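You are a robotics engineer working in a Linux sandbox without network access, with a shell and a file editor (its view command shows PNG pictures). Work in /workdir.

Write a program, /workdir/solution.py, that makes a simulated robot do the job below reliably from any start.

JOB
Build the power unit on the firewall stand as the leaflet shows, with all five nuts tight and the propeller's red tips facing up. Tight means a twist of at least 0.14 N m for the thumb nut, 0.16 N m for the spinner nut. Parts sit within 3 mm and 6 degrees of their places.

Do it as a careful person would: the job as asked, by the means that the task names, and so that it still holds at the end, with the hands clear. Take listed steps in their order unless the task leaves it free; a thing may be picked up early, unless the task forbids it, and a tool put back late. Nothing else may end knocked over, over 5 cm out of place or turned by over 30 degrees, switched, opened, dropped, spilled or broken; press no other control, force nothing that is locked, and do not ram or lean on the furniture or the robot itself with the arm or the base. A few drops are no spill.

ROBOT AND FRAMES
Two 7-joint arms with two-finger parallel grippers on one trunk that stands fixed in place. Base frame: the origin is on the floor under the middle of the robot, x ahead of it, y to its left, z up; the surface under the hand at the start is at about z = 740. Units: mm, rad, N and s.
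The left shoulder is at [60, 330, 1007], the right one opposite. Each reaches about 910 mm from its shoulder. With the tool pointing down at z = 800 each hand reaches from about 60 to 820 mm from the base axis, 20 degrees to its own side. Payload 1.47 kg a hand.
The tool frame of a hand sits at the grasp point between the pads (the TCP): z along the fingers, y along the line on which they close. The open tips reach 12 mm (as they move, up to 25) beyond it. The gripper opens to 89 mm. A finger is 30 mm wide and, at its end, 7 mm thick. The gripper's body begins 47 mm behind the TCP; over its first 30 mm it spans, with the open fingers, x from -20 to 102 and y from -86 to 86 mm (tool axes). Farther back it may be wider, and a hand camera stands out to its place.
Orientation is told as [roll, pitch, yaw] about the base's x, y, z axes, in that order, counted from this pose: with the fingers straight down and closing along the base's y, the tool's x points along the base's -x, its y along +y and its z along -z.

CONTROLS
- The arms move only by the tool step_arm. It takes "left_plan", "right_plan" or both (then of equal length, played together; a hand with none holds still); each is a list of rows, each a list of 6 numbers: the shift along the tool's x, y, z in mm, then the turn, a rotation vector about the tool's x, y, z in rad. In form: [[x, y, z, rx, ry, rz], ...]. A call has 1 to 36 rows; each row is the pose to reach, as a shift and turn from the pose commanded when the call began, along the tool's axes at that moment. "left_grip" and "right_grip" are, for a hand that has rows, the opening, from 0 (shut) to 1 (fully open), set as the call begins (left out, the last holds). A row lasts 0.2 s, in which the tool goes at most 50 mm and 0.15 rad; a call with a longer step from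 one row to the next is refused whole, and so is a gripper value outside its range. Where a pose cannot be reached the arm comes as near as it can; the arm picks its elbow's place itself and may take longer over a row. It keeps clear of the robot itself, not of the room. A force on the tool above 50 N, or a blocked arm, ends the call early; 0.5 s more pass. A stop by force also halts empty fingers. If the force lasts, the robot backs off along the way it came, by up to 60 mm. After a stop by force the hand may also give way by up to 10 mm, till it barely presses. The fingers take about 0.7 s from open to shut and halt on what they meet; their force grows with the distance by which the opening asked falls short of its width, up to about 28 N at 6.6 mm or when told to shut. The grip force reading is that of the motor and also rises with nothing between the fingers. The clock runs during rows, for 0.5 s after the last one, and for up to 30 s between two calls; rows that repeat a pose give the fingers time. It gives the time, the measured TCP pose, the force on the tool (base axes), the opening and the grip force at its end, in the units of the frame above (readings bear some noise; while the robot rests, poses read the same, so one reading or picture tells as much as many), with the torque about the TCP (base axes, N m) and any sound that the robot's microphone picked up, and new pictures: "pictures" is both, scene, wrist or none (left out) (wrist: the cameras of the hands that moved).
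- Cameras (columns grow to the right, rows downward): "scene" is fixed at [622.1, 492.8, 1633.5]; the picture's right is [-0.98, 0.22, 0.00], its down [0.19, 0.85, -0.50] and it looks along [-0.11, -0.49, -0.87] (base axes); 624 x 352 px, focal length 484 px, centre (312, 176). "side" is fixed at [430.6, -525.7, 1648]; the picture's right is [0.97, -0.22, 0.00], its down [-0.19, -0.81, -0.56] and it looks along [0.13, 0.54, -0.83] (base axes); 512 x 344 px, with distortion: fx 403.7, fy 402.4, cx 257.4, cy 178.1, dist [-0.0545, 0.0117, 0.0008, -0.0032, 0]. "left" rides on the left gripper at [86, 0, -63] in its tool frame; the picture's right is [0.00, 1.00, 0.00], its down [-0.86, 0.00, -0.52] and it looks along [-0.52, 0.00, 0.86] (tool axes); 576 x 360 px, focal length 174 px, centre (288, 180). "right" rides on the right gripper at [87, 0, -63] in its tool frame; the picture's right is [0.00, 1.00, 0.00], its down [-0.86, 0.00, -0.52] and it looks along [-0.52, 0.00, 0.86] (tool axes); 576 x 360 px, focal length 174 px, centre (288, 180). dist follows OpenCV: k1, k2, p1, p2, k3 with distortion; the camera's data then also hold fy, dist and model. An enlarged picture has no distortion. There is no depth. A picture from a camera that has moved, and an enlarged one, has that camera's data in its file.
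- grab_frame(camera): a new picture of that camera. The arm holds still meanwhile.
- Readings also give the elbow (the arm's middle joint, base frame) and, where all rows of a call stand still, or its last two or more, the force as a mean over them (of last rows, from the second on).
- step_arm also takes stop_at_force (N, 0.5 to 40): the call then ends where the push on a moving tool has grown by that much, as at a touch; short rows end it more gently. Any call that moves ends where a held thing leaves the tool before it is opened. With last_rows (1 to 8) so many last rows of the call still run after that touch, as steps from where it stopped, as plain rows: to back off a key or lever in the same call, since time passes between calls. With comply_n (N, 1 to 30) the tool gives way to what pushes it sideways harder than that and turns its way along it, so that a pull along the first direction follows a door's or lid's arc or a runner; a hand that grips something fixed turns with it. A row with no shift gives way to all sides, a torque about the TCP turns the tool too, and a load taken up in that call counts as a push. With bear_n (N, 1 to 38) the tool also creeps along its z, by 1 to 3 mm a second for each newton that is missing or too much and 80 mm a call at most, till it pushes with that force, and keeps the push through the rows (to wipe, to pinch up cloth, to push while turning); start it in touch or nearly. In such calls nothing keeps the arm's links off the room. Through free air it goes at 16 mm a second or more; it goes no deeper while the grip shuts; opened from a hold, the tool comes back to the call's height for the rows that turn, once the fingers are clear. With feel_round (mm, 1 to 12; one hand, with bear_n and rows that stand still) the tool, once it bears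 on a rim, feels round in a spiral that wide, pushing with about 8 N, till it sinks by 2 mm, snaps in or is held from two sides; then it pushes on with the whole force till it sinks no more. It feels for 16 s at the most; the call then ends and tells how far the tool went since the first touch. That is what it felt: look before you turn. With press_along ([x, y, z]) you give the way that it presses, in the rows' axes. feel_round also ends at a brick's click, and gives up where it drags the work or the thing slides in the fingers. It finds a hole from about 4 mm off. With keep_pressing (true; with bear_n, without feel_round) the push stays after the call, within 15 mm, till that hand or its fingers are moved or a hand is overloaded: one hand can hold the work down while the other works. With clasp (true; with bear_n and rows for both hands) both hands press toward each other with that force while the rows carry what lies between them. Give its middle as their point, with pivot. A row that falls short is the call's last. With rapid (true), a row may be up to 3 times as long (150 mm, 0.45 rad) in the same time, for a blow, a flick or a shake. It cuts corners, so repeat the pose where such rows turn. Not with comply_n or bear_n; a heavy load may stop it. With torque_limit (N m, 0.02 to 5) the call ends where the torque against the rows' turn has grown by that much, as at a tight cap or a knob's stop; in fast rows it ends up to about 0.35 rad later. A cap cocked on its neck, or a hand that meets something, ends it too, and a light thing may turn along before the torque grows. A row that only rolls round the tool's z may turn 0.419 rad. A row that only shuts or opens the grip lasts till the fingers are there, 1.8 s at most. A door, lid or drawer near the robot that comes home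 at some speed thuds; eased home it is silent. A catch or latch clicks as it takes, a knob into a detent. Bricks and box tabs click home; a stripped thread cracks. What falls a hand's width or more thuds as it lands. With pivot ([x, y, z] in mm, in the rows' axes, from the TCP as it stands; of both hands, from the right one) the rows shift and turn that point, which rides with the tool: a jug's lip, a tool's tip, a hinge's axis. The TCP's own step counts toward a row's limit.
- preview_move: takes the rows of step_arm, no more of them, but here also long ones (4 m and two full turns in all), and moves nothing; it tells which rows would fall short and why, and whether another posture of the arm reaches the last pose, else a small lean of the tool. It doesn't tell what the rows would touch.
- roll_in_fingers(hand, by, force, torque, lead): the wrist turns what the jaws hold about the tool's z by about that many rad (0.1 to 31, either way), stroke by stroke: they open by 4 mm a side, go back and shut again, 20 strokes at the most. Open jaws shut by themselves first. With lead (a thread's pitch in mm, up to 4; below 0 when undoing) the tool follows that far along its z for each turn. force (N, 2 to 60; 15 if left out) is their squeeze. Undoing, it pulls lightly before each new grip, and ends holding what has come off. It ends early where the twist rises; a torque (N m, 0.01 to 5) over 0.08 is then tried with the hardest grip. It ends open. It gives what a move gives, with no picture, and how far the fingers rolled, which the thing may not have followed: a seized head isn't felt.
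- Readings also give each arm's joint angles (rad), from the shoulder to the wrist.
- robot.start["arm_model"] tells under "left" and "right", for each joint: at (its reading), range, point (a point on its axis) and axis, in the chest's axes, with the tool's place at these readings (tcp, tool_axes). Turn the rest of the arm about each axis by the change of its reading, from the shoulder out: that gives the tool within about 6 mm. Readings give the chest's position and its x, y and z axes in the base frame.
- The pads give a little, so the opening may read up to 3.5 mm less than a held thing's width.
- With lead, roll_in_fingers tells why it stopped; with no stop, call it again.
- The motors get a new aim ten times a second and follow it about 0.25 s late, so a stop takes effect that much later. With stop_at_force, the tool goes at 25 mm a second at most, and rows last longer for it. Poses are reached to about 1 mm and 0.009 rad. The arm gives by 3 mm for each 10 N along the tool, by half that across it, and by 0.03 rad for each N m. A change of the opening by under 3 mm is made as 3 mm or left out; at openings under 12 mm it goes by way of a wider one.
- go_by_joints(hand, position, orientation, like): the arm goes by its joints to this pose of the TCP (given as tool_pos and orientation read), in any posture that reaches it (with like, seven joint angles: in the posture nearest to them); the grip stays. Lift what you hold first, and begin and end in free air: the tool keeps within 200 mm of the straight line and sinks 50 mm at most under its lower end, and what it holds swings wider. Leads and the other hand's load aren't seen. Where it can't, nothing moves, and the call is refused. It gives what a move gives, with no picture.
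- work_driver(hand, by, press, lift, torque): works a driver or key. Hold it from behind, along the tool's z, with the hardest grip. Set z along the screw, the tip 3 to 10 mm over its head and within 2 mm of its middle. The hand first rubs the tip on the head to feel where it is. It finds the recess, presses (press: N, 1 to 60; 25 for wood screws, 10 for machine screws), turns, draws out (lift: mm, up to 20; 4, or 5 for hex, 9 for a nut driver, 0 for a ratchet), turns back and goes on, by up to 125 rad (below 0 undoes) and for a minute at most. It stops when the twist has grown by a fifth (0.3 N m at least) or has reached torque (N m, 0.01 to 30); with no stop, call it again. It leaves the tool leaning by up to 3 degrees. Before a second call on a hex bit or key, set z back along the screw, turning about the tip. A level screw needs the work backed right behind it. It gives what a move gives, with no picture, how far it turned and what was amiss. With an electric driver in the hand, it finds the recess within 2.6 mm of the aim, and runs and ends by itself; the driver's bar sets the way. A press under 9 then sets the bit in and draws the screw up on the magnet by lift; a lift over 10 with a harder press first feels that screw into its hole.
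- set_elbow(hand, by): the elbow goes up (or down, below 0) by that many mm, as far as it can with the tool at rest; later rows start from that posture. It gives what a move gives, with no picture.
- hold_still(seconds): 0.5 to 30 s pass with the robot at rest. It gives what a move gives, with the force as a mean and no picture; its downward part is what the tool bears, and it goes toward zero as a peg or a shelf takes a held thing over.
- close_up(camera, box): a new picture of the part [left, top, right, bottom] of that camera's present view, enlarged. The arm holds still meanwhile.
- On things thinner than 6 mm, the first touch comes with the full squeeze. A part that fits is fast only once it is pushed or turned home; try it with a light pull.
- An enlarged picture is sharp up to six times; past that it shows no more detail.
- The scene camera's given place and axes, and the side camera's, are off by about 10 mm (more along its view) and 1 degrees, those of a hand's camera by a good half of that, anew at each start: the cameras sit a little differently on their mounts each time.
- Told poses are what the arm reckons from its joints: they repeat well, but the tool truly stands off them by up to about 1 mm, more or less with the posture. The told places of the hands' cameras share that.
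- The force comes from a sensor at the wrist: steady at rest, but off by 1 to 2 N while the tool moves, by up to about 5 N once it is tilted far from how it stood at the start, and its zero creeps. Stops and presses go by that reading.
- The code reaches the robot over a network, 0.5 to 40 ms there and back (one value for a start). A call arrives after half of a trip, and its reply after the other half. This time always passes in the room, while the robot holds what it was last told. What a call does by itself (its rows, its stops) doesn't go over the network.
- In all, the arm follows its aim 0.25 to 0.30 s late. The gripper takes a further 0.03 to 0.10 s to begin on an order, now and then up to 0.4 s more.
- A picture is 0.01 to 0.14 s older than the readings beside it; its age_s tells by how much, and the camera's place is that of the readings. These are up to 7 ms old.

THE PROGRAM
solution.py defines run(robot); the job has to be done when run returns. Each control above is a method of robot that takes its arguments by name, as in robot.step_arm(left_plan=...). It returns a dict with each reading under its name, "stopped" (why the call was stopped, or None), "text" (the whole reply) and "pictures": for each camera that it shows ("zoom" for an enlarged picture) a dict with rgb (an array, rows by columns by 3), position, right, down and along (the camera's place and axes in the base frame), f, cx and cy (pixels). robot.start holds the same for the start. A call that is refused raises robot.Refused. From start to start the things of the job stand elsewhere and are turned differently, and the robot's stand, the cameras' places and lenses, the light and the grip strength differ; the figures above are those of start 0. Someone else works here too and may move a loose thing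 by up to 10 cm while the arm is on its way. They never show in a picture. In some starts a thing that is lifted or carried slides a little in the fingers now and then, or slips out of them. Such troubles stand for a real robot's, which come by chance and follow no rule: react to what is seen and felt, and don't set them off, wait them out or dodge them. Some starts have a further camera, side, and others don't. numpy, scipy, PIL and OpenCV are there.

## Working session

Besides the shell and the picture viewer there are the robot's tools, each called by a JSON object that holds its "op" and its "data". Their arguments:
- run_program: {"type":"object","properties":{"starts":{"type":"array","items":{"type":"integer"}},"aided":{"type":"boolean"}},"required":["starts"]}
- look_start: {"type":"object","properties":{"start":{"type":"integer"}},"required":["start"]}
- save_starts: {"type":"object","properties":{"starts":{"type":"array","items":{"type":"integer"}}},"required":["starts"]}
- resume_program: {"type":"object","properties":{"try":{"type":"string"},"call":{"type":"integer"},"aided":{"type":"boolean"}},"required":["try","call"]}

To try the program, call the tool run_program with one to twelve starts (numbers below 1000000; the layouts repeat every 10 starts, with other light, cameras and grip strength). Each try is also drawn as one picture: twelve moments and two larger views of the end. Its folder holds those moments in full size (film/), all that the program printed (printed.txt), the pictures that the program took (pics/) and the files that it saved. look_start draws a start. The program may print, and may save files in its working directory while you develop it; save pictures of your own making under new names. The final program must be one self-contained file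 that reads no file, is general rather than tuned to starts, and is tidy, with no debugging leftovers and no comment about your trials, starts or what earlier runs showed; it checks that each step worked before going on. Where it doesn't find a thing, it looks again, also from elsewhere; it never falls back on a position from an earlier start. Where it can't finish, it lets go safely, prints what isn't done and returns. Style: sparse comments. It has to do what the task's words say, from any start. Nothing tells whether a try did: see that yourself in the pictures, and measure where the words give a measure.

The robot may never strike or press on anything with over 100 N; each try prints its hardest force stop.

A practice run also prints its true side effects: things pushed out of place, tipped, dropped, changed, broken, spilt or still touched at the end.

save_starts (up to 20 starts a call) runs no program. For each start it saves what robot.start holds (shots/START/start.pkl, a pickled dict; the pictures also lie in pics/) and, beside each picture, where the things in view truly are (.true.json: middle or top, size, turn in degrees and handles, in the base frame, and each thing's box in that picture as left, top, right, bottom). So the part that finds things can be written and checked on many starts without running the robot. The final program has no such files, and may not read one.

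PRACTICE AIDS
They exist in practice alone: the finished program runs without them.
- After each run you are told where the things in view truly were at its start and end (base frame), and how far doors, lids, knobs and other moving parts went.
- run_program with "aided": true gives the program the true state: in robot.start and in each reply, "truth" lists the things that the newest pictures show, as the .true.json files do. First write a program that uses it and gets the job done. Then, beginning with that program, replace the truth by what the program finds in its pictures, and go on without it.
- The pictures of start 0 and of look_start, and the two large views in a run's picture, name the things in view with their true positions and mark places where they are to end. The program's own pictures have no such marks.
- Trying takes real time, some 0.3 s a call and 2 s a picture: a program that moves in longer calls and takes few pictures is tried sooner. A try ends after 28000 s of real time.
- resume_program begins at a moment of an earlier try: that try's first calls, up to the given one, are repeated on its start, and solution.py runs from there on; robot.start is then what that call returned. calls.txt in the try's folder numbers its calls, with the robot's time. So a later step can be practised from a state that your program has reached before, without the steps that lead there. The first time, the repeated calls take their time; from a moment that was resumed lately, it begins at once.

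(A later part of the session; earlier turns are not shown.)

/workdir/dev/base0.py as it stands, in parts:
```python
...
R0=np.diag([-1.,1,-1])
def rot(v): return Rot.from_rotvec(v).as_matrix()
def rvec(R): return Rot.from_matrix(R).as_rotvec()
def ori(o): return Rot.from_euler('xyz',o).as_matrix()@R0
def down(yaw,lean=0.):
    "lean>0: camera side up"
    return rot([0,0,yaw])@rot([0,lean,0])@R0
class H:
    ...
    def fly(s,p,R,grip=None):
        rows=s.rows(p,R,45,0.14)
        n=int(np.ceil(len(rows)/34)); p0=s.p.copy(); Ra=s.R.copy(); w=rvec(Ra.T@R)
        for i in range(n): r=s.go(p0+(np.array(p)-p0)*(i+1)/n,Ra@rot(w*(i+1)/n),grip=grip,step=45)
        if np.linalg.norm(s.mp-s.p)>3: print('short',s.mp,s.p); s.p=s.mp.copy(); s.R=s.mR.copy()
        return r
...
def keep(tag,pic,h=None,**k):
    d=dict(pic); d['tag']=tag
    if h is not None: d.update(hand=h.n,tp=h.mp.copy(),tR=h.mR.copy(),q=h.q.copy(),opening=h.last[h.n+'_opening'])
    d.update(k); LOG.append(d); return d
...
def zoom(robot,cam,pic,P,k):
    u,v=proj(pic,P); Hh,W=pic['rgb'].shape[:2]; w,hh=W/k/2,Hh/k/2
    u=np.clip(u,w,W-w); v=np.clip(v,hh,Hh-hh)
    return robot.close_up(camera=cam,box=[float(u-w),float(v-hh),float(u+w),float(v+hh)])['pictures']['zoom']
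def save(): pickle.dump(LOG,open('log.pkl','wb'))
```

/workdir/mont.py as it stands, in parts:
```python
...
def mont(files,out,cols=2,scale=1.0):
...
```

View /tmp/a.png

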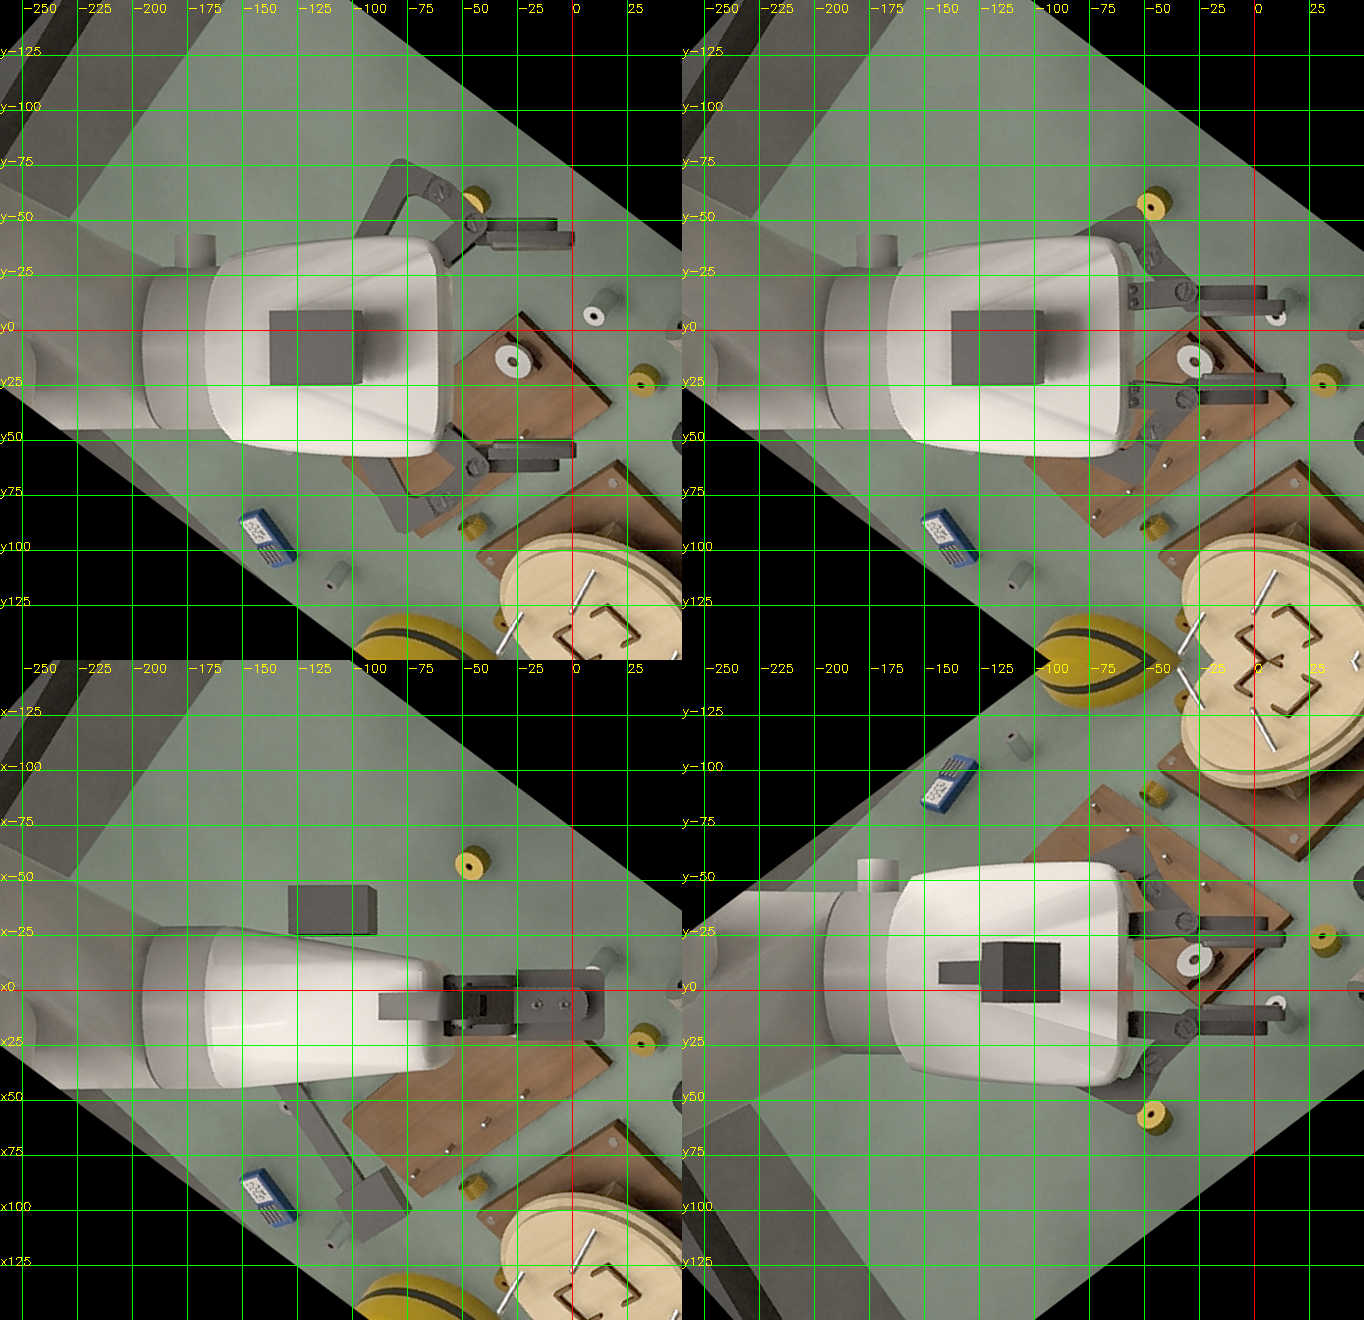

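```bash
cd /workdir/dev; df -h /workdir | tail -1; python3 - <<'E'
from base0 import *
for i in range(20):
    s=pickle.load(open(f'../shots/{i}/start.pkl','rb')); o=[]
    for h in ('left','right'):
        R=ori(s[h+'_orientation']); p=s['pictures'][h]
        a=R.T@p['along']
        o+=[np.round(R.T@(p['position']-s[h+'_tool_pos']),0),round(np.degrees(np.arctan2(-a[0],a[2])),1)]
    print(i,*o)
E
cat > ../solution.py <<E
$(cat base0.py)
def shot(robot,h,tag,targets):
    w=keep(tag+'_w',robot.grab_frame(camera=h.n)['pictures'][h.n],h)
    for n,P,size in targets:
        z=(np.array(P)-w['position'])@w['along']
        keep(tag+'_'+n,zoom(robot,h.n,w,P,float(np.clip(360/(size*174/z),1,6))),h)
def run(robot):
    t=time.time()
    l=H(robot,'left'); l.fly([350,380,1080],down(0.3))
    h=H(robot,'right')
    S=('stand',[680,0,785],220); M=('motor',[747,-180,780],170); C=('cowl',[697,182,785],230); SP=('spin',[623,-164,752],70); PR=('prop',[630,-275,765],320); PB=('peg',[525,0,750],260); E=('esc',[534,211,747],90)
    for i,yaw in enumerate([-0.1,-0.9,-1.7,-2.5,-3.3,-4.1,-4.9]):
        h.fly([620,-40,930],down(yaw)); shot(robot,h,f'a{i}',[S]+([M] if i in (0,1,3) else []))
    h.fly([640,-60,890],down(-2.7,0.35)); shot(robot,h,'b0',[S])
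    h.fly([640,-30,1000],down(-2.7,0.35)); shot(robot,h,'b1',[S,C,M])
    h.fly([620,-230,900],down(-2.7,0.2)); shot(robot,h,'b2',[S,M,SP,PR,('hub',[630,-275,765],90)])
    h.fly([730,-200,920],down(-2.7,0.35)); shot(robot,h,'b3',[S,M,SP])
    h.fly([480,-60,900],down(-2.9,0.2)); shot(robot,h,'b4',[S,PB,('washer',[501,-96,758],70)])
    h.fly([500,-120,900],down(-0.1,0)); 
    h.fly([520,-130,815],down(-0.1,-0.5)); shot(robot,h,'c0',[S,M,SP,C,('washer',[501,-96,758],70),('hub',[630,-275,765],90)])
    h.fly([480,-150,900],down(-0.1,0)); 
    h.fly([440,-250,815],down(-0.1,-0.5)); shot(robot,h,'c1',[S,M,SP,('washer',[501,-96,758],70),('so',[447,-150,752],60),('nut',[443,-110,746],60),('hub',[630,-275,765],90)])
    h.fly([440,-250,900],down(-0.1,0)); 
    h.fly([620,-330,900],down(-1.7,0)); h.fly([620,-330,900],down(-4.7,0)); shot(robot,h,'c2',[S,M,SP,('hub',[630,-275,765],90),('drv',[740,-323,745],60)])
    h.fly([400,-380,1050],down(-4,0))
    h=l
    h.fly([640,170,950],down(2.7,0.3)); shot(robot,h,'l0',[S,C,E])
    h.fly([480,200,900],down(0.1,0)); h.fly([500,190,820],down(0.1,-0.5)); shot(robot,h,'l1',[S,C,E])
    save(); print(time.time()-t)
E
```

```text
/dev/vda        252G  1.5G   80G   2% /
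0 [ 86.   1. -62.] 31.3 [ 86.  -1. -64.] 31.2
1 [ 88.   0. -62.] 31.1 [ 86.   1. -64.] 31.1
2 [ 87.   0. -63.] 31.2 [ 86.   1. -64.] 31.2
3 [ 86.  -1. -63.] 31.1 [ 87.   0. -64.] 31.2
4 [ 85.   0. -62.] 31.1 [ 85.  -1. -64.] 31.1
5 [ 87.  -1. -63.] 31.2 [ 87.   0. -64.] 31.1
6 [ 86.  -1. -63.] 31.1 [ 88.   0. -64.] 31.1
7 [ 86.  -1. -63.] 31.2 [ 87.  -0. -64.] 31.2
8 [ 87.  -1. -62.] 31.2 [ 87.   1. -65.] 31.2
9 [ 85.  -0. -63.] 31.1 [ 87.  -1. -64.] 31.1
10 [ 86.   1. -63.] 31.2 [ 85.  -0. -64.] 31.2
11 [ 86.  -1. -62.] 31.1 [ 88.  -1. -65.] 31.1
12 [ 87.  -0. -63.] 31.1 [ 87.   0. -64.] 31.2
13 [ 86.  -1. -63.] 31.1 [ 87.   0. -64.] 31.0
14 [ 87.  -0. -62.] 31.2 [ 86.   1. -64.] 31.2
15 [ 86.   0. -63.] 31.1 [ 85.  -0. -64.] 31.1
16 [ 86.   1. -63.] 31.2 [ 85.  -0. -64.] 31.2
17 [ 86.  -1. -62.] 31.2 [ 88.  -1. -65.] 31.2
18 [ 86.   1. -62.] 31.1 [ 85.  -0. -65.] 31.2
19 [ 86.   0. -62.] 31.1 [ 86.  -1. -65.] 31.1
```

{"op": "run_program", "data": {"starts": [0], "aided": true}}

```text
start 0: the program ran to its end; ended at 60 s after 90 calls; force stops 0; side effects: none; picture: runs/006_start0/film.png
truly, at the start (base frame, mm): speed controller middle [534.0, 211.0, 747.0], turned 26.0 degrees; standoff middle [447.0, -150.0, 752.0], turned 146.0 degrees; standoff middle [589.0, -212.0, 752.0], turned 147.0 degrees; standoff middle [475.0, 168.0, 752.0], turned 7.0 degrees; standoff middle [431.0, -51.0, 752.0], turned -56.0 degrees; outrunner motor middle [747.0, -180.0, 786.0], turned -107.0 degrees; round cowl middle [697.0, 182.0, 784.0], turned 29.0 degrees; propeller driver middle [740.0, -323.0, 745.0], turned 77.0 degrees; wooden propeller middle [630.0, -275.0, 768.0], turned -90.0 degrees; propeller washer middle [501.0, -96.0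, 758.0], turned -90.0 degrees; thumb nut middle [443.0, -110.0, 746.0], turned 97.0 degrees; thumb nut middle [549.0, 129.0, 749.0], turned 2.0 degrees; thumb nut middle [361.0, -31.0, 746.0], turned -170.0 degrees; thumb nut middle [392.0, 131.0, 746.0], turned 23.0 degrees; spinner nut middle [623.0, -164.0, 752.0], turned 12.0 degrees; peg board middle [525.0, 0.0, 749.0], turned -90.0 degrees
truly, at the end (base frame, mm): speed controller middle [534.0, 211.0, 747.0], turned 26.0 degrees; standoff middle [447.0, -150.0, 752.0], turned 146.0 degrees; standoff middle [589.0, -212.0, 752.0], turned 147.0 degrees; standoff middle [475.0, 168.0, 752.0], turned 7.0 degrees; standoff middle [431.0, -51.0, 752.0], turned -56.0 degrees; outrunner motor middle [747.0, -180.0, 786.0], turned -107.0 degrees; round cowl middle [697.0, 182.0, 784.0], turned 29.0 degrees; propeller driver middle [740.0, -323.0, 745.0], turned 77.0 degrees; wooden propeller middle [630.0, -275.0, 768.0], turned -90.0 degrees; propeller washer middle [501.0, -96.0, 758.0], turned -90.0 degrees; thumb nut middle [443.0, -110.0, 746.0], turned 97.0 degrees; thumb nut middle [549.0, 129.0, 749.0], turned 2.0 degrees; thumb nut middle [361.0, -31.0, 746.0], turned -170.0 degrees; thumb nut middle [392.0, 131.0, 746.0], turned 23.0 degrees; spinner nut middle [623.0, -164.0, 752.0], turned 12.0 degrees; peg board middle [525.0, 0.0, 749.0], turned -90.0 degrees
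107.22549223899841
```

```bash
cd /workdir; cat > /tmp/v.py <<'E'
import sys; sys.path[:0]=['/workdir','/workdir/dev']
from base0 import *; from mont import mont
L={d['tag']:d for d in pickle.load(open(sys.argv[1],'rb'))}
ims=[]
for t in sys.argv[4:]:
    im=L[t]['rgb'][...,::-1].copy(); cv2.putText(im,t,(3,14),0,.5,(0,255,255)); ims.append(im)
mont(ims,'/tmp/a.png',int(sys.argv[2]),float(sys.argv[3]))
E
python3 /tmp/v.py runs/006_start0/log.pkl 3 1 a0_stand a3_stand b0_stand c0_stand c0_motor b3_motor l1_cowl l0_cowl c0_spin b2_spin c1_washer c1_so c1_nut c2_hub l1_esc
```

```text
(no output)
```

View /tmp/a.png

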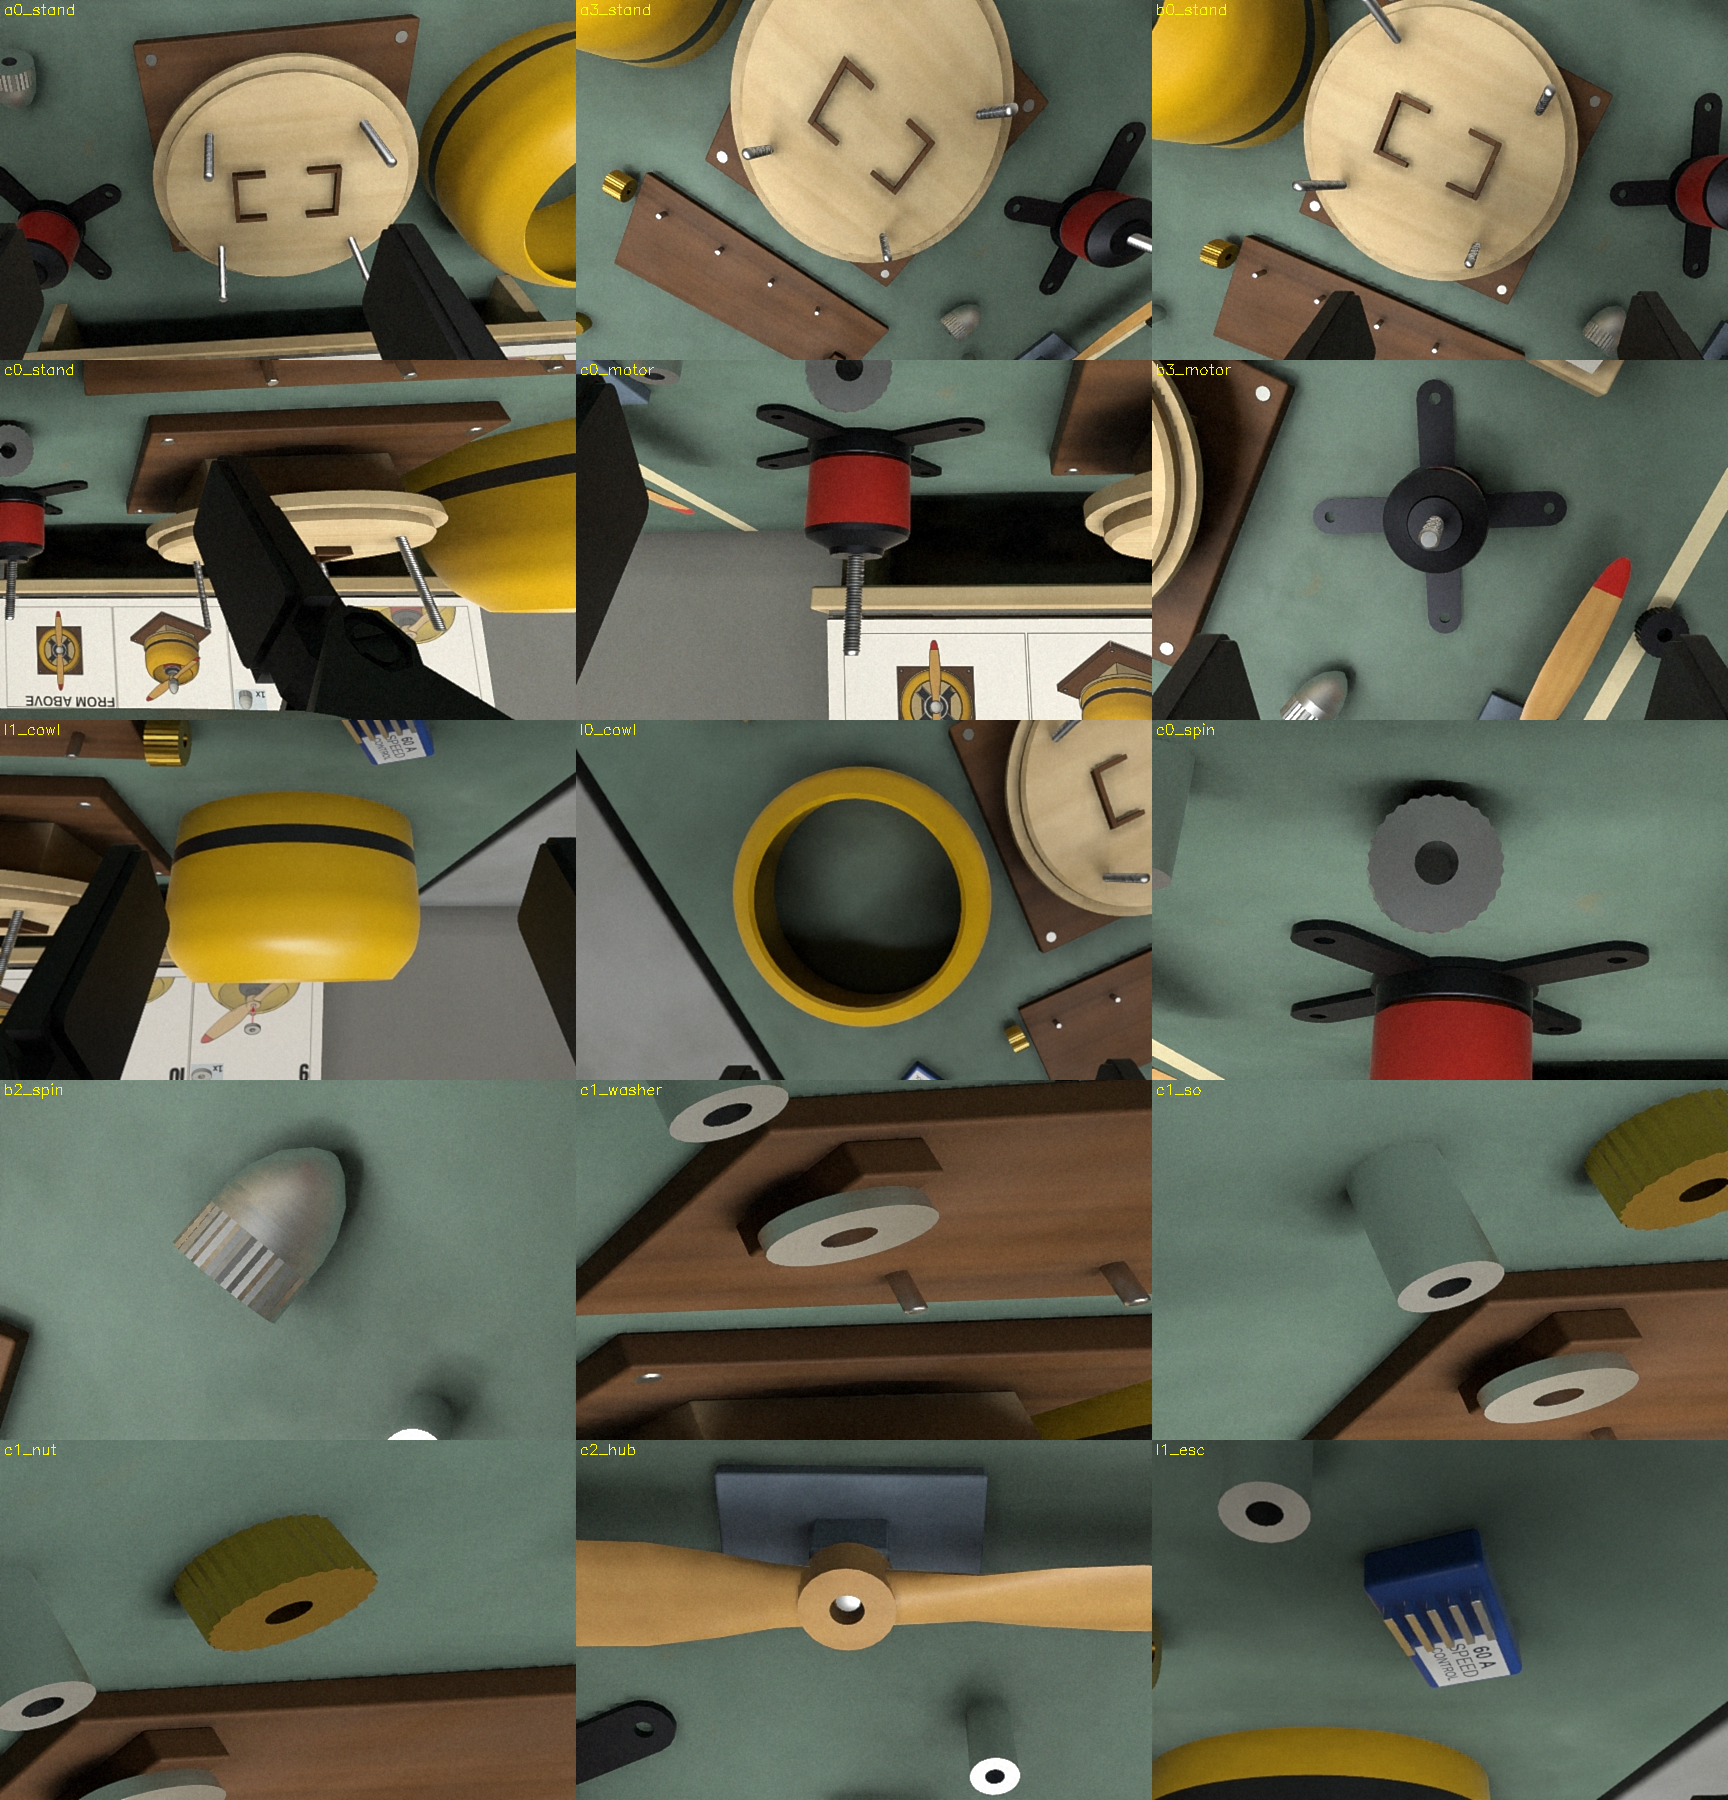

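```bash
cd /workdir/dev; cat > fit0.py <<'E'
import sys; sys.path[:0]=['/workdir','/workdir/dev']
from base0 import *; from mont import mont
from scipy.optimize import least_squares
np.set_printoptions(precision=2,suppress=True,linewidth=160)
class V:
    def __init__(s,d,he=np.zeros(6)):
        s.d=d; s.img=cv2.GaussianBlur(d['rgb'].astype(np.float32),(0,0),0.8); s.f=d['f']; s.c=np.array([d['cx'],d['cy']])-0.5
        s.R0=Rot.from_matrix(np.c_[d['right'],d['down'],d['along']]).as_matrix(); s.C0=np.array(d['position']); s.set(he)
    def set(s,he):
        s.C=s.C0+s.R0@he[:3]; s.R=s.R0@rot(he[3:6]); return s
    def pr(s,P):
        q=(np.asarray(P,float)-s.C)@s.R; return s.c+s.f*q[...,:2]/q[...,2:]
    def ray(s,uv):
        uv=np.asarray(uv,float); return np.concatenate([(uv-s.c)/s.f,np.ones(uv.shape[:-1]+(1,))],-1)@s.R.T
    def hit(s,uv,z):
        r=s.ray(uv); return s.C+r*((z-s.C[2])/r[...,2:])
def tri(obs):
    A=np.zeros((3,3)); b=np.zeros(3)
    for v,uv in obs:
        r=v.ray(uv); r/=np.linalg.norm(r); M=np.eye(3)-np.outer(r,r); A+=M; b+=M@v.C
    return np.linalg.solve(A,b)
def load(p): return {d['tag']:d for d in pickle.load(open(p,'rb'))}
E
python3 - <<'E'
from fit0 import *
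L=load('../runs/006_start0/log.pkl')
for t,d in L.items():
    if t.endswith('_w'):
        Rc=np.c_[d['right'],d['down'],d['along']]
        print(t,d['tR'].T@(d['position']-d['tp']),1000*rvec((d['tR'].T@Rc)@(np.array([[0,1,0],[-.855,0,-.519],[-.519,0,.855]]))),d['q'])
# SIFT BA
tags=[t for t in L if L[t]['hand']=='right' and t[0] in 'ab' and (t.endswith('_w') or t.endswith('stand'))]
vs=[V(L[t]) for t in tags]
sift=cv2.SIFT_create(contrastThreshold=0.02,enable_precise_upscale=True)
F=[sift.detectAndCompute(cv2.cvtColor(v.d['rgb'],cv2.COLOR_RGB2GRAY),None) for v in vs]
M=[]
for i in range(len(vs)):
  for j in range(i):
    if tags[i][:2]==tags[j][:2]: continue
    m=[a for a,b in cv2.BFMatcher().knnMatch(F[i][1],F[j][1],2) if a.distance<0.7*b.distance]
    if not m: continue
    a=np.array([F[i][0][x.queryIdx].pt for x in m]); b=np.array([F[j][0][x.trainIdx].pt for x in m])
    M.append((i,j,a,b))
def res(he):
    for v in vs: v.set(he)
    o=[]
    for i,j,a,b in M:
        ra=vs[i].ray(a); rb=vs[j].ray(b); ra/=np.linalg.norm(ra,axis=1)[:,None]; rb/=np.linalg.norm(rb,axis=1)[:,None]
        n=np.cross(ra,rb); o.append(n@(vs[i].C-vs[j].C)/np.maximum(np.linalg.norm(n,axis=1),0.1))
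    return np.concatenate(o)
he=np.zeros(6)
for sc in (5,2,1,.5):
    s=least_squares(res,he,loss='cauchy',f_scale=sc,x_scale=[1,1,1,.003,.003,.003]); he=s.x; r=res(he); print(he[:3],np.degrees(he[3:]),len(r),np.median(abs(r)),(abs(r)<1).sum())
np.save('/tmp/he.npy',he)
for v in vs: v.set(he)
W={t:V(L[t],he) for t in L}
print('screw -x+y',tri([(W['a0_stand'],(401,37)),(W['a3_stand'],(722-576,156)),(W['b0_stand'],(1314-1152,206)),(W['c0_stand'],(476,429-360))]))
print('screw -x-y',tri([(W['a0_stand'],(151,60)),(W['a3_stand'],(885-576,273)),(W['b0_stand'],(1501-1152,290)),(W['c0_stand'],(168,440-360))]))
print('screw +x-y',tri([(W['a3_stand'],(1029-576,105)),(W['b0_stand'],(1594-1152,101)),(W['b3_motor'],(1263-1152,393-360))]))
print('tip -x+y',tri([(W['a0_stand'],(393,163)),(W['a3_stand'],(745-576,153)),(W['b0_stand'],(1296-1152,186)),(W['c0_stand'],(442,630-360))]))
print('base -x+y',tri([(W['a0_stand'],(364,124)),(W['a3_stand'],(769-576,151)),(W['b0_stand'],(1343-1152,185)),(W['c0_stand'],(402,539-360))]))
print('tip -x-y',tri([(W['a0_stand'],(208,178)),(W['a3_stand'],(887-576,257)),(W['b0_stand'],(1470-1152,264))]))
print('shaft tip',tri([(W['c0_motor'],(852-576,655-360)),(W['b3_motor'],(1428-1152,540-360))]))
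E
```

```text
a0_w [ 85.98  -0.04 -63.67] [-0.26  1.16 -0.5 ] [ 0.48  0.59 -0.01  1.33  0.    1.22 -2.57]
a1_w [ 86.29   0.34 -63.7 ] [-0.84  0.45 -0.97] [ 0.59  0.59 -0.16  1.33  0.1   1.23 -1.81]
a2_w [ 86.69   0.79 -64.  ] [-1.44  3.07 -1.39] [ 0.67  0.61 -0.27  1.33  0.17  1.23 -1.05]
a3_w [ 87.24   0.73 -63.8 ] [-0.69  2.43 -1.43] [ 0.78  0.63 -0.43  1.32  0.27  1.25 -0.31]
a4_w [ 87.39   0.35 -64.24] [ 0.01  4.05 -1.09] [ 0.85  0.66 -0.55  1.32  0.34  1.26  0.45]
a5_w [ 87.5   -0.43 -64.36] [ 1.31  2.91 -1.18] [ 0.94  0.7  -0.7   1.31  0.45  1.29  1.2 ]
a6_w [ 87.07  -1.04 -63.6 ] [ 0.6   1.21 -1.13] [ 1.01  0.74 -0.81  1.31  0.53  1.31  1.96]
b0_w [ 87.43   0.71 -63.49] [-0.27  2.95 -1.95] [ 0.81  0.46 -0.41  1.82  0.32  0.56 -0.21]
b1_w [ 87.66   0.75 -63.19] [-1.56  2.4  -0.92] [ 0.85  0.38 -0.44  1.61  0.2   0.84 -0.08]
b2_w [ 87.42   1.07 -63.87] [ 0.09  4.4  -0.35] [ 0.64  0.31 -0.52  1.95  0.3   0.76 -0.48]
b3_w [ 87.41   1.01 -63.52] [ 0.22  3.32 -1.66] [ 0.52  0.58 -0.45  1.54  0.48  0.78 -0.56]
b4_w [ 87.78   0.68 -63.4 ] [ 1.36  3.27 -1.  ] [ 1.1   0.07 -0.52  2.23 -0.06  0.66  0.39]
c0_w [ 85.86  -0.42 -63.18] [-1.    1.68 -1.55] [ 1.17  0.28 -0.77  2.43 -0.68  0.1  -1.92]
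c1_w [ 85.74  -0.46 -63.14] [-0.77  1.03 -0.85] [ 0.44 -0.07 -0.38  2.71 -1.59  0.1  -1.42]
c2_w [ 87.56  -0.69 -63.45] [ 1.43  0.67 -1.23] [ 0.95  0.75 -1.22  1.72  0.74  1.22  1.09]
l0_w [ 85.88  -0.46 -62.62] [-0.05  4.21  0.2 ] [ 1.17  0.47 -1.06  1.83  0.64  0.85 -0.59]
l1_w [ 86.31   0.49 -62.56] [ 0.46  0.18 -0.98] [ 1.27  0.18 -1.03  2.56 -0.95  0.04 -1.8 ]
[-0.52 71.36 49.03] [3.07 1.29 1.63] 7384 13.50531955735105 2345
[-0.39 71.72 49.13] [2.08 1.99 1.14] 7384 13.900209288683156 2457
[-0.35 71.53 49.55] [2.08 2.04 1.06] 7384 14.026260990631943 2448
[-0.32 71.4  49.81] [2.08 2.05 1.04] 7384 14.071103824159644 2441
screw -x+y [611.3   -2.54 840.98]
screw -x-y [611.76 -83.42 836.56]
screw +x-y [ 711.12 -116.24  738.75]
tip -x+y [626.37 -24.82 895.94]
base -x+y [627.08 -22.73 870.15]
tip -x-y [625.46 -51.22 975.58]
shaft tip [ 702.12 -187.1   857.1 ]
```

```bash
cd /workdir/dev; cat > /tmp/ba.py <<'E'
import sys; sys.path.insert(0,'/workdir/dev')
from fit0 import *
L=load('../runs/006_start0/log.pkl')
tags=[t for t in L if L[t]['hand']=='right' and t[0] in 'ab' and (t.endswith('_w') or t.endswith('stand'))]
vs=[V(L[t]) for t in tags]
sift=cv2.SIFT_create(contrastThreshold=0.02,enable_precise_upscale=True)
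F=[sift.detectAndCompute(cv2.cvtColor(v.d['rgb'],cv2.COLOR_RGB2GRAY),None) for v in vs]
M=[]
for i in range(len(vs)):
  for j in range(i):
    if tags[i][:2]==tags[j][:2]: continue
    m=[a for a,b in cv2.BFMatcher().knnMatch(F[i][1],F[j][1],2) if a.distance<0.7*b.distance]
    if not m: continue
    a=np.array([F[i][0][x.queryIdx].pt for x in m]); b=np.array([F[j][0][x.trainIdx].pt for x in m])
    k=np.linalg.norm((a-vs[i].c)/vs[i].f-(b-vs[j].c)/vs[j].f,axis=1)>0.05
    M.append((i,j,a[k],b[k]))
def res(he):
    for v in vs: v.set(he)
    o=[]
    for i,j,a,b in M:
        ra=vs[i].ray(a); rb=vs[j].ray(b); ra/=np.linalg.norm(ra,axis=1)[:,None]; rb/=np.linalg.norm(rb,axis=1)[:,None]
        t=vs[i].C-vs[j].C; t/=np.linalg.norm(t)
        o.append(200*np.cross(ra,rb)@t/np.sqrt(np.linalg.norm(np.cross(ra,t),axis=1)**2+np.linalg.norm(np.cross(rb,t),axis=1)**2))
    return np.concatenate(o)
he=np.zeros(6)
for sc in (5,2,1,.5,.3):
    s=least_squares(res,he,loss='cauchy',f_scale=sc,x_scale=[1,1,1,.003,.003,.003]); he=s.x; r=res(he); print(he[:3],np.degrees(he[3:]),len(r),np.median(abs(r)),(abs(r)<1).sum())
np.save('/tmp/he.npy',he)
W={t:V(L[t],he) for t in L}
print('screw -x+y',tri([(W['a0_stand'],(401,37)),(W['a3_stand'],(722-576,156)),(W['b0_stand'],(1314-1152,206)),(W['c0_stand'],(476,429-360))]))
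print('screw -x-y',tri([(W['a0_stand'],(151,60)),(W['a3_stand'],(885-576,273)),(W['b0_stand'],(1501-1152,290)),(W['c0_stand'],(168,440-360))]))
print('screw +x-y',tri([(W['a3_stand'],(1029-576,105)),(W['b0_stand'],(1594-1152,101)),(W['b3_motor'],(1263-1152,393-360))]))
print('tip -x+y',tri([(W['a0_stand'],(393,163)),(W['a3_stand'],(745-576,153)),(W['b0_stand'],(1296-1152,186)),(W['c0_stand'],(442,630-360))]))
print('base -x+y',tri([(W['a0_stand'],(364,124)),(W['a3_stand'],(769-576,151)),(W['b0_stand'],(1343-1152,185)),(W['c0_stand'],(402,539-360))]))
print('tip -x-y',tri([(W['a0_stand'],(208,178)),(W['a3_stand'],(887-576,257)),(W['b0_stand'],(1470-1152,264))]))
print('shaft tip',tri([(W['c0_motor'],(852-576,655-360)),(W['b3_motor'],(1428-1152,540-360))]))
E
python3 /tmp/ba.py
```

```text
[ 0.84  6.93 -1.45] [-0.1   0.34 -0.26] 6699 19.849257208644964 1565
[ 1.04  6.64 -1.02] [-0.14  0.38 -0.17] 6699 20.023130185303316 1615
[ 1.12  6.56 -0.91] [-0.17  0.38 -0.15] 6699 20.088816236586723 1609
[ 1.4   6.53 -0.89] [-0.19  0.33 -0.14] 6699 20.028614365102648 1606
[ 1.41  6.52 -0.88] [-0.19  0.34 -0.14] 6699 20.039737665332627 1607
screw -x+y [615.23  75.78 751.76]
screw -x-y [615.8  -74.99 752.11]
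screw +x-y [766.56 -74.72 753.06]
tip -x+y [647.81  43.42 837.91]
base -x+y [647.78  42.46 797.59]
tip -x-y [648.53 -42.59 836.29]
shaft tip [ 748.7  -179.88  834.49]
```

```bash
cd /workdir/dev; cat >> fit0.py <<'E'
def ring(c,r,n=90,a0=0,a1=2*np.pi):
    a=np.linspace(a0,a1,n,endpoint=False); e=np.c_[np.cos(a),np.sin(a),0*a]
    return np.asarray(c)+r*e, np.c_[-np.sin(a),np.cos(a),0*a]
def seg(a,b,n=8):
    a=np.array(a,float); b=np.array(b,float); t=np.linspace(.1,.9,n)[:,None]
    return a+(b-a)*t, np.tile((b-a)/np.linalg.norm(b-a),(n,1))
def cat(*x): return np.concatenate([a for a,b in x]),np.concatenate([b for a,b in x])
def edges(v,P,T,reach):
    uv=v.pr(P); t=v.pr(P+0.1*T)-uv; t/=np.linalg.norm(t,axis=1)[:,None]+1e-9; n=np.c_[-t[:,1],t[:,0]]
    s=np.arange(-reach-1,reach+1.01,0.5); prof=0
    for k in (-1.5,0,1.5):
        g=(uv[:,None]+n[:,None]*s[:,None]+t[:,None]*k).astype(np.float32)
        prof=prof+cv2.remap(v.img,g[...,0],g[...,1],cv2.INTER_LINEAR,borderMode=cv2.BORDER_REPLICATE)/3
    G=np.linalg.norm(prof[:,2:]-prof[:,:-2],axis=2); s=s[1:-1]
    pk=(G[:,1:-1]>=G[:,2:])&(G[:,1:-1]>G[:,:-2])
    i=np.argmax(pk*np.sqrt(G[:,1:-1])*np.exp(-.5*(s[1:-1]/reach)**2),1)+1; r=np.arange(len(P))
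    a,b,c=G[r,i-1],G[r,i],G[r,i+1]
    off=s[i]+0.5*np.clip(0.5*(a-c)/(a-2*b+c-1e-9),-1,1)
    Hh,W=v.img.shape[:2]
    ok=pk[r,i-1]&(b>4)&(uv[:,0]>4)&(uv[:,0]<W-4)&(uv[:,1]>4)&(uv[:,1]<Hh-4)
    return uv+n*off[:,None],n,ok
def efit(vs,model,p,reaches=(6,4,3,2,2),xs=None):
    p=np.array(p,float)
    for reach in reaches:
        O=[edges(v,*model(p,v),reach) for v in vs]
        def res(p):
            o=[]
            for v,(q,n,ok) in zip(vs,O):
                P=model(p,v)[0]; o.append(((v.pr(P)-q)*n).sum(1)[ok])
            return np.concatenate(o)
        p0=p.copy()
        p=least_squares(lambda x:np.r_[res(x),(x-p0)*0.01],p,loss='cauchy',f_scale=reach/6,x_scale=xs if xs is not None else 1.).x
    r=res(p); print('med',np.median(abs(r)),len(r))
    return p
def draw(v,P,k=1,col=(0,0,255)):
    im=cv2.resize(v.d['rgb'][...,::-1],None,fx=k,fy=k,interpolation=2)
    for u in v.pr(P):
        if np.all(abs(u)<2000): cv2.circle(im,tuple(np.round(((u+.5)*k-.5)*16).astype(int)),12,col,-1,cv2.LINE_AA,4)
    return im
E
cat > /tmp/st.py <<'E'
import sys; sys.path.insert(0,'/workdir/dev')
from fit0 import *
L=load('../runs/006_start0/log.pkl'); he=np.load('/tmp/he.npy')
tags=[t for t in L if L[t]['hand']=='right' and t.endswith('stand')]
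vs=[V(L[t],he) for t in tags]
def stand(g,v,pose):
    rt,zt,rl,zl,zb,bx,by,bw,bh,half,zp,bl=g
    Rz=rot([0,0,pose[3]]); C=(v.C-pose[:3])@Rz
    o=[ring([0,0,zt],rt),ring([0,0,zl],rl)]
    az=np.arctan2(C[1],C[0]); o.append(ring([0,0,zb],rl,20,az-.7,az+.7) if np.hypot(*C[:2])>130 else ring([0,0,zl],rl,20))
    for sy in (-1,1):
        o+=[seg([-bx-bw,sy*(by+bw),zt+bh],[bx+bw,sy*(by+bw),zt+bh]),seg([-bx,sy*by,zt+bh],[bx,sy*by,zt+bh])] if 0 else []
        # silhouette: far edge at top, near edge at bottom
        z=lambda facing: zt if facing else zt+bh
        o.append(seg([-bx-bw,sy*(by+bw),z(sy*C[1]>by+bw)],[bx+bw,sy*(by+bw),z(sy*C[1]>by+bw)]))
        o.append(seg([-bx+3,sy*by,z(sy*C[1]<by)],[bx-3,sy*by,z(sy*C[1]<by)]))
        for sx in (-1,1):
            f=z(sx*C[0]>bx+bw); o.append(seg([sx*(bx+bw),sy*bl,f],[sx*(bx+bw),sy*(by+bw),f],5))
            f=z(sx*C[0]<bx); o.append(seg([sx*bx,sy*bl,f],[sx*bx,sy*(by-3),f],4))
            f=z(sy*C[1]<bl); o.append(seg([sx*(bx+.7),sy*bl,f],[sx*(bx+bw-.7),sy*bl,f],2))
            o.append(ring([sx*half,sy*half,zp],4,8))
    P,T=cat(*o); return P@Rz.T+pose[:3],T@Rz.T
W={t:V(L[t],he) for t in L}; v=W['b0_stand']
print([v.hit(u,800)-[691,0,0] for u in [(243,93),(222,150),(254,166),(277,106),(349,145),(327,199),(294,185)]])
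print([np.linalg.norm(v.hit(u,796)[:2]-[691,0]) for u in [(415,150),(426,150),(152,130),(160,130)]])
g0=np.array([72,796,77,790,784,14.5,28.5,3,4,75,752,13])
def m(p,v):
    v.set(p[:6]); return stand(p[9:],v,np.r_[p[6:8],0,p[8]])
p=efit(vs,m,np.r_[he,691,0,0,g0],xs=np.r_[1,1,1,.003,.003,.003,1,1,.01,np.ones(12)])
print(p[:3],np.degrees(p[3:6]),p[6:8],np.degrees(p[8]),p[9:]); np.save('/tmp/p.npy',p)
for t,v in zip(tags,vs):
    q=efit([v],lambda x,v:stand(p[9:],v,x),np.r_[p[6:8],0,p[8]],xs=[1,1,1,.01]); d=v.d
    print(t,q[:3]-np.r_[p[6:8],0],np.degrees(q[3]),'cam-tool',d['position']-d['tp']-d['tR']@[86.7,0,-63.7])
mont([draw(v,m(p,v)[0],1.5) for v in (vs[0],vs[7],vs[12],vs[9])],'/tmp/a.png',2)
E
python3 /tmp/st.py | grep -v '^med'
```

```text
[array([ 16.71,  32.41, 800.  ]), array([-16.07,  32.  , 800.  ]), array([-16.48,  12.59, 800.  ]), array([ 18.53,  13.25, 800.  ]), array([ 16.95, -31.04, 800.  ]), array([-15.63, -32.4 , 800.  ]), array([-16.49, -12.03, 800.  ])]
[np.float64(73.28903402334029), np.float64(79.63031245361252), np.float64(76.57578388524455), np.float64(72.12895554632767)]
[ 1.67  7.26 -1.33] [-0.1   0.27  0.05] [691.36  -0.01] -0.05680892333268632 [ 72.05 797.57  76.77 789.86 782.07  14.59  28.64   2.88   4.59  75.15 753.49  12.23]
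a0_stand [-0.95 -0.06 -1.04] 0.05708692452201091 cam-tool [ 0.71 -0.11 -0.23]
a1_stand [ 0.14 -0.78  0.29] -0.12455177969455976 cam-tool [ 0.52 -0.21  0.  ]
a2_stand [0.05 0.14 0.07] 0.02064534723633755 cam-tool [ 0.78 -0.12  0.3 ]
a3_stand [ 0.04 -0.27 -0.45] 0.040894293510034437 cam-tool [ 0.87 -0.26  0.1 ]
a4_stand [-0.1  -0.02  0.12] 0.128302352944013 cam-tool [ 0.63 -0.46  0.53]
a5_stand [ 0.15 -0.2   0.55] 0.10628242940383588 cam-tool [ 0.82 -0.41  0.66]
a6_stand [-0.54 -0.49  0.89] 0.07959373641772935 cam-tool [ 0.96 -0.56 -0.1 ]
b0_stand [-0.14  0.13 -0.25] 0.0017524646687510886 cam-tool [ 0.99 -0.32 -0.05]
b1_stand [-0.21  0.18 -0.95] 0.15544031280547616 cam-tool [ 1.29 -0.22 -0.15]
b2_stand [-3.01  2.46 -2.61] 0.9126454902379948 cam-tool [ 1.06 -0.68  0.31]
b3_stand [ 0.07  0.22 -0.14] -0.10105401205923313 cam-tool [ 1.09 -0.6   0.07]
b4_stand [-1.36 -2.15  2.69] -1.2224726458089328 cam-tool [ 1.25 -0.4  -0.08]
c0_stand [-2.18 -0.04  0.69] -0.21899849171845492 cam-tool [ 0.94 -0.52 -0.06]
c1_stand [-1.46 -0.57 -0.05] -0.04444059437119455 cam-tool [ 1.05 -0.58 -0.13]
c2_stand [-0.53 -1.05  0.43] -0.022018671299761726 cam-tool [ 0.7  -0.96 -0.25]
```

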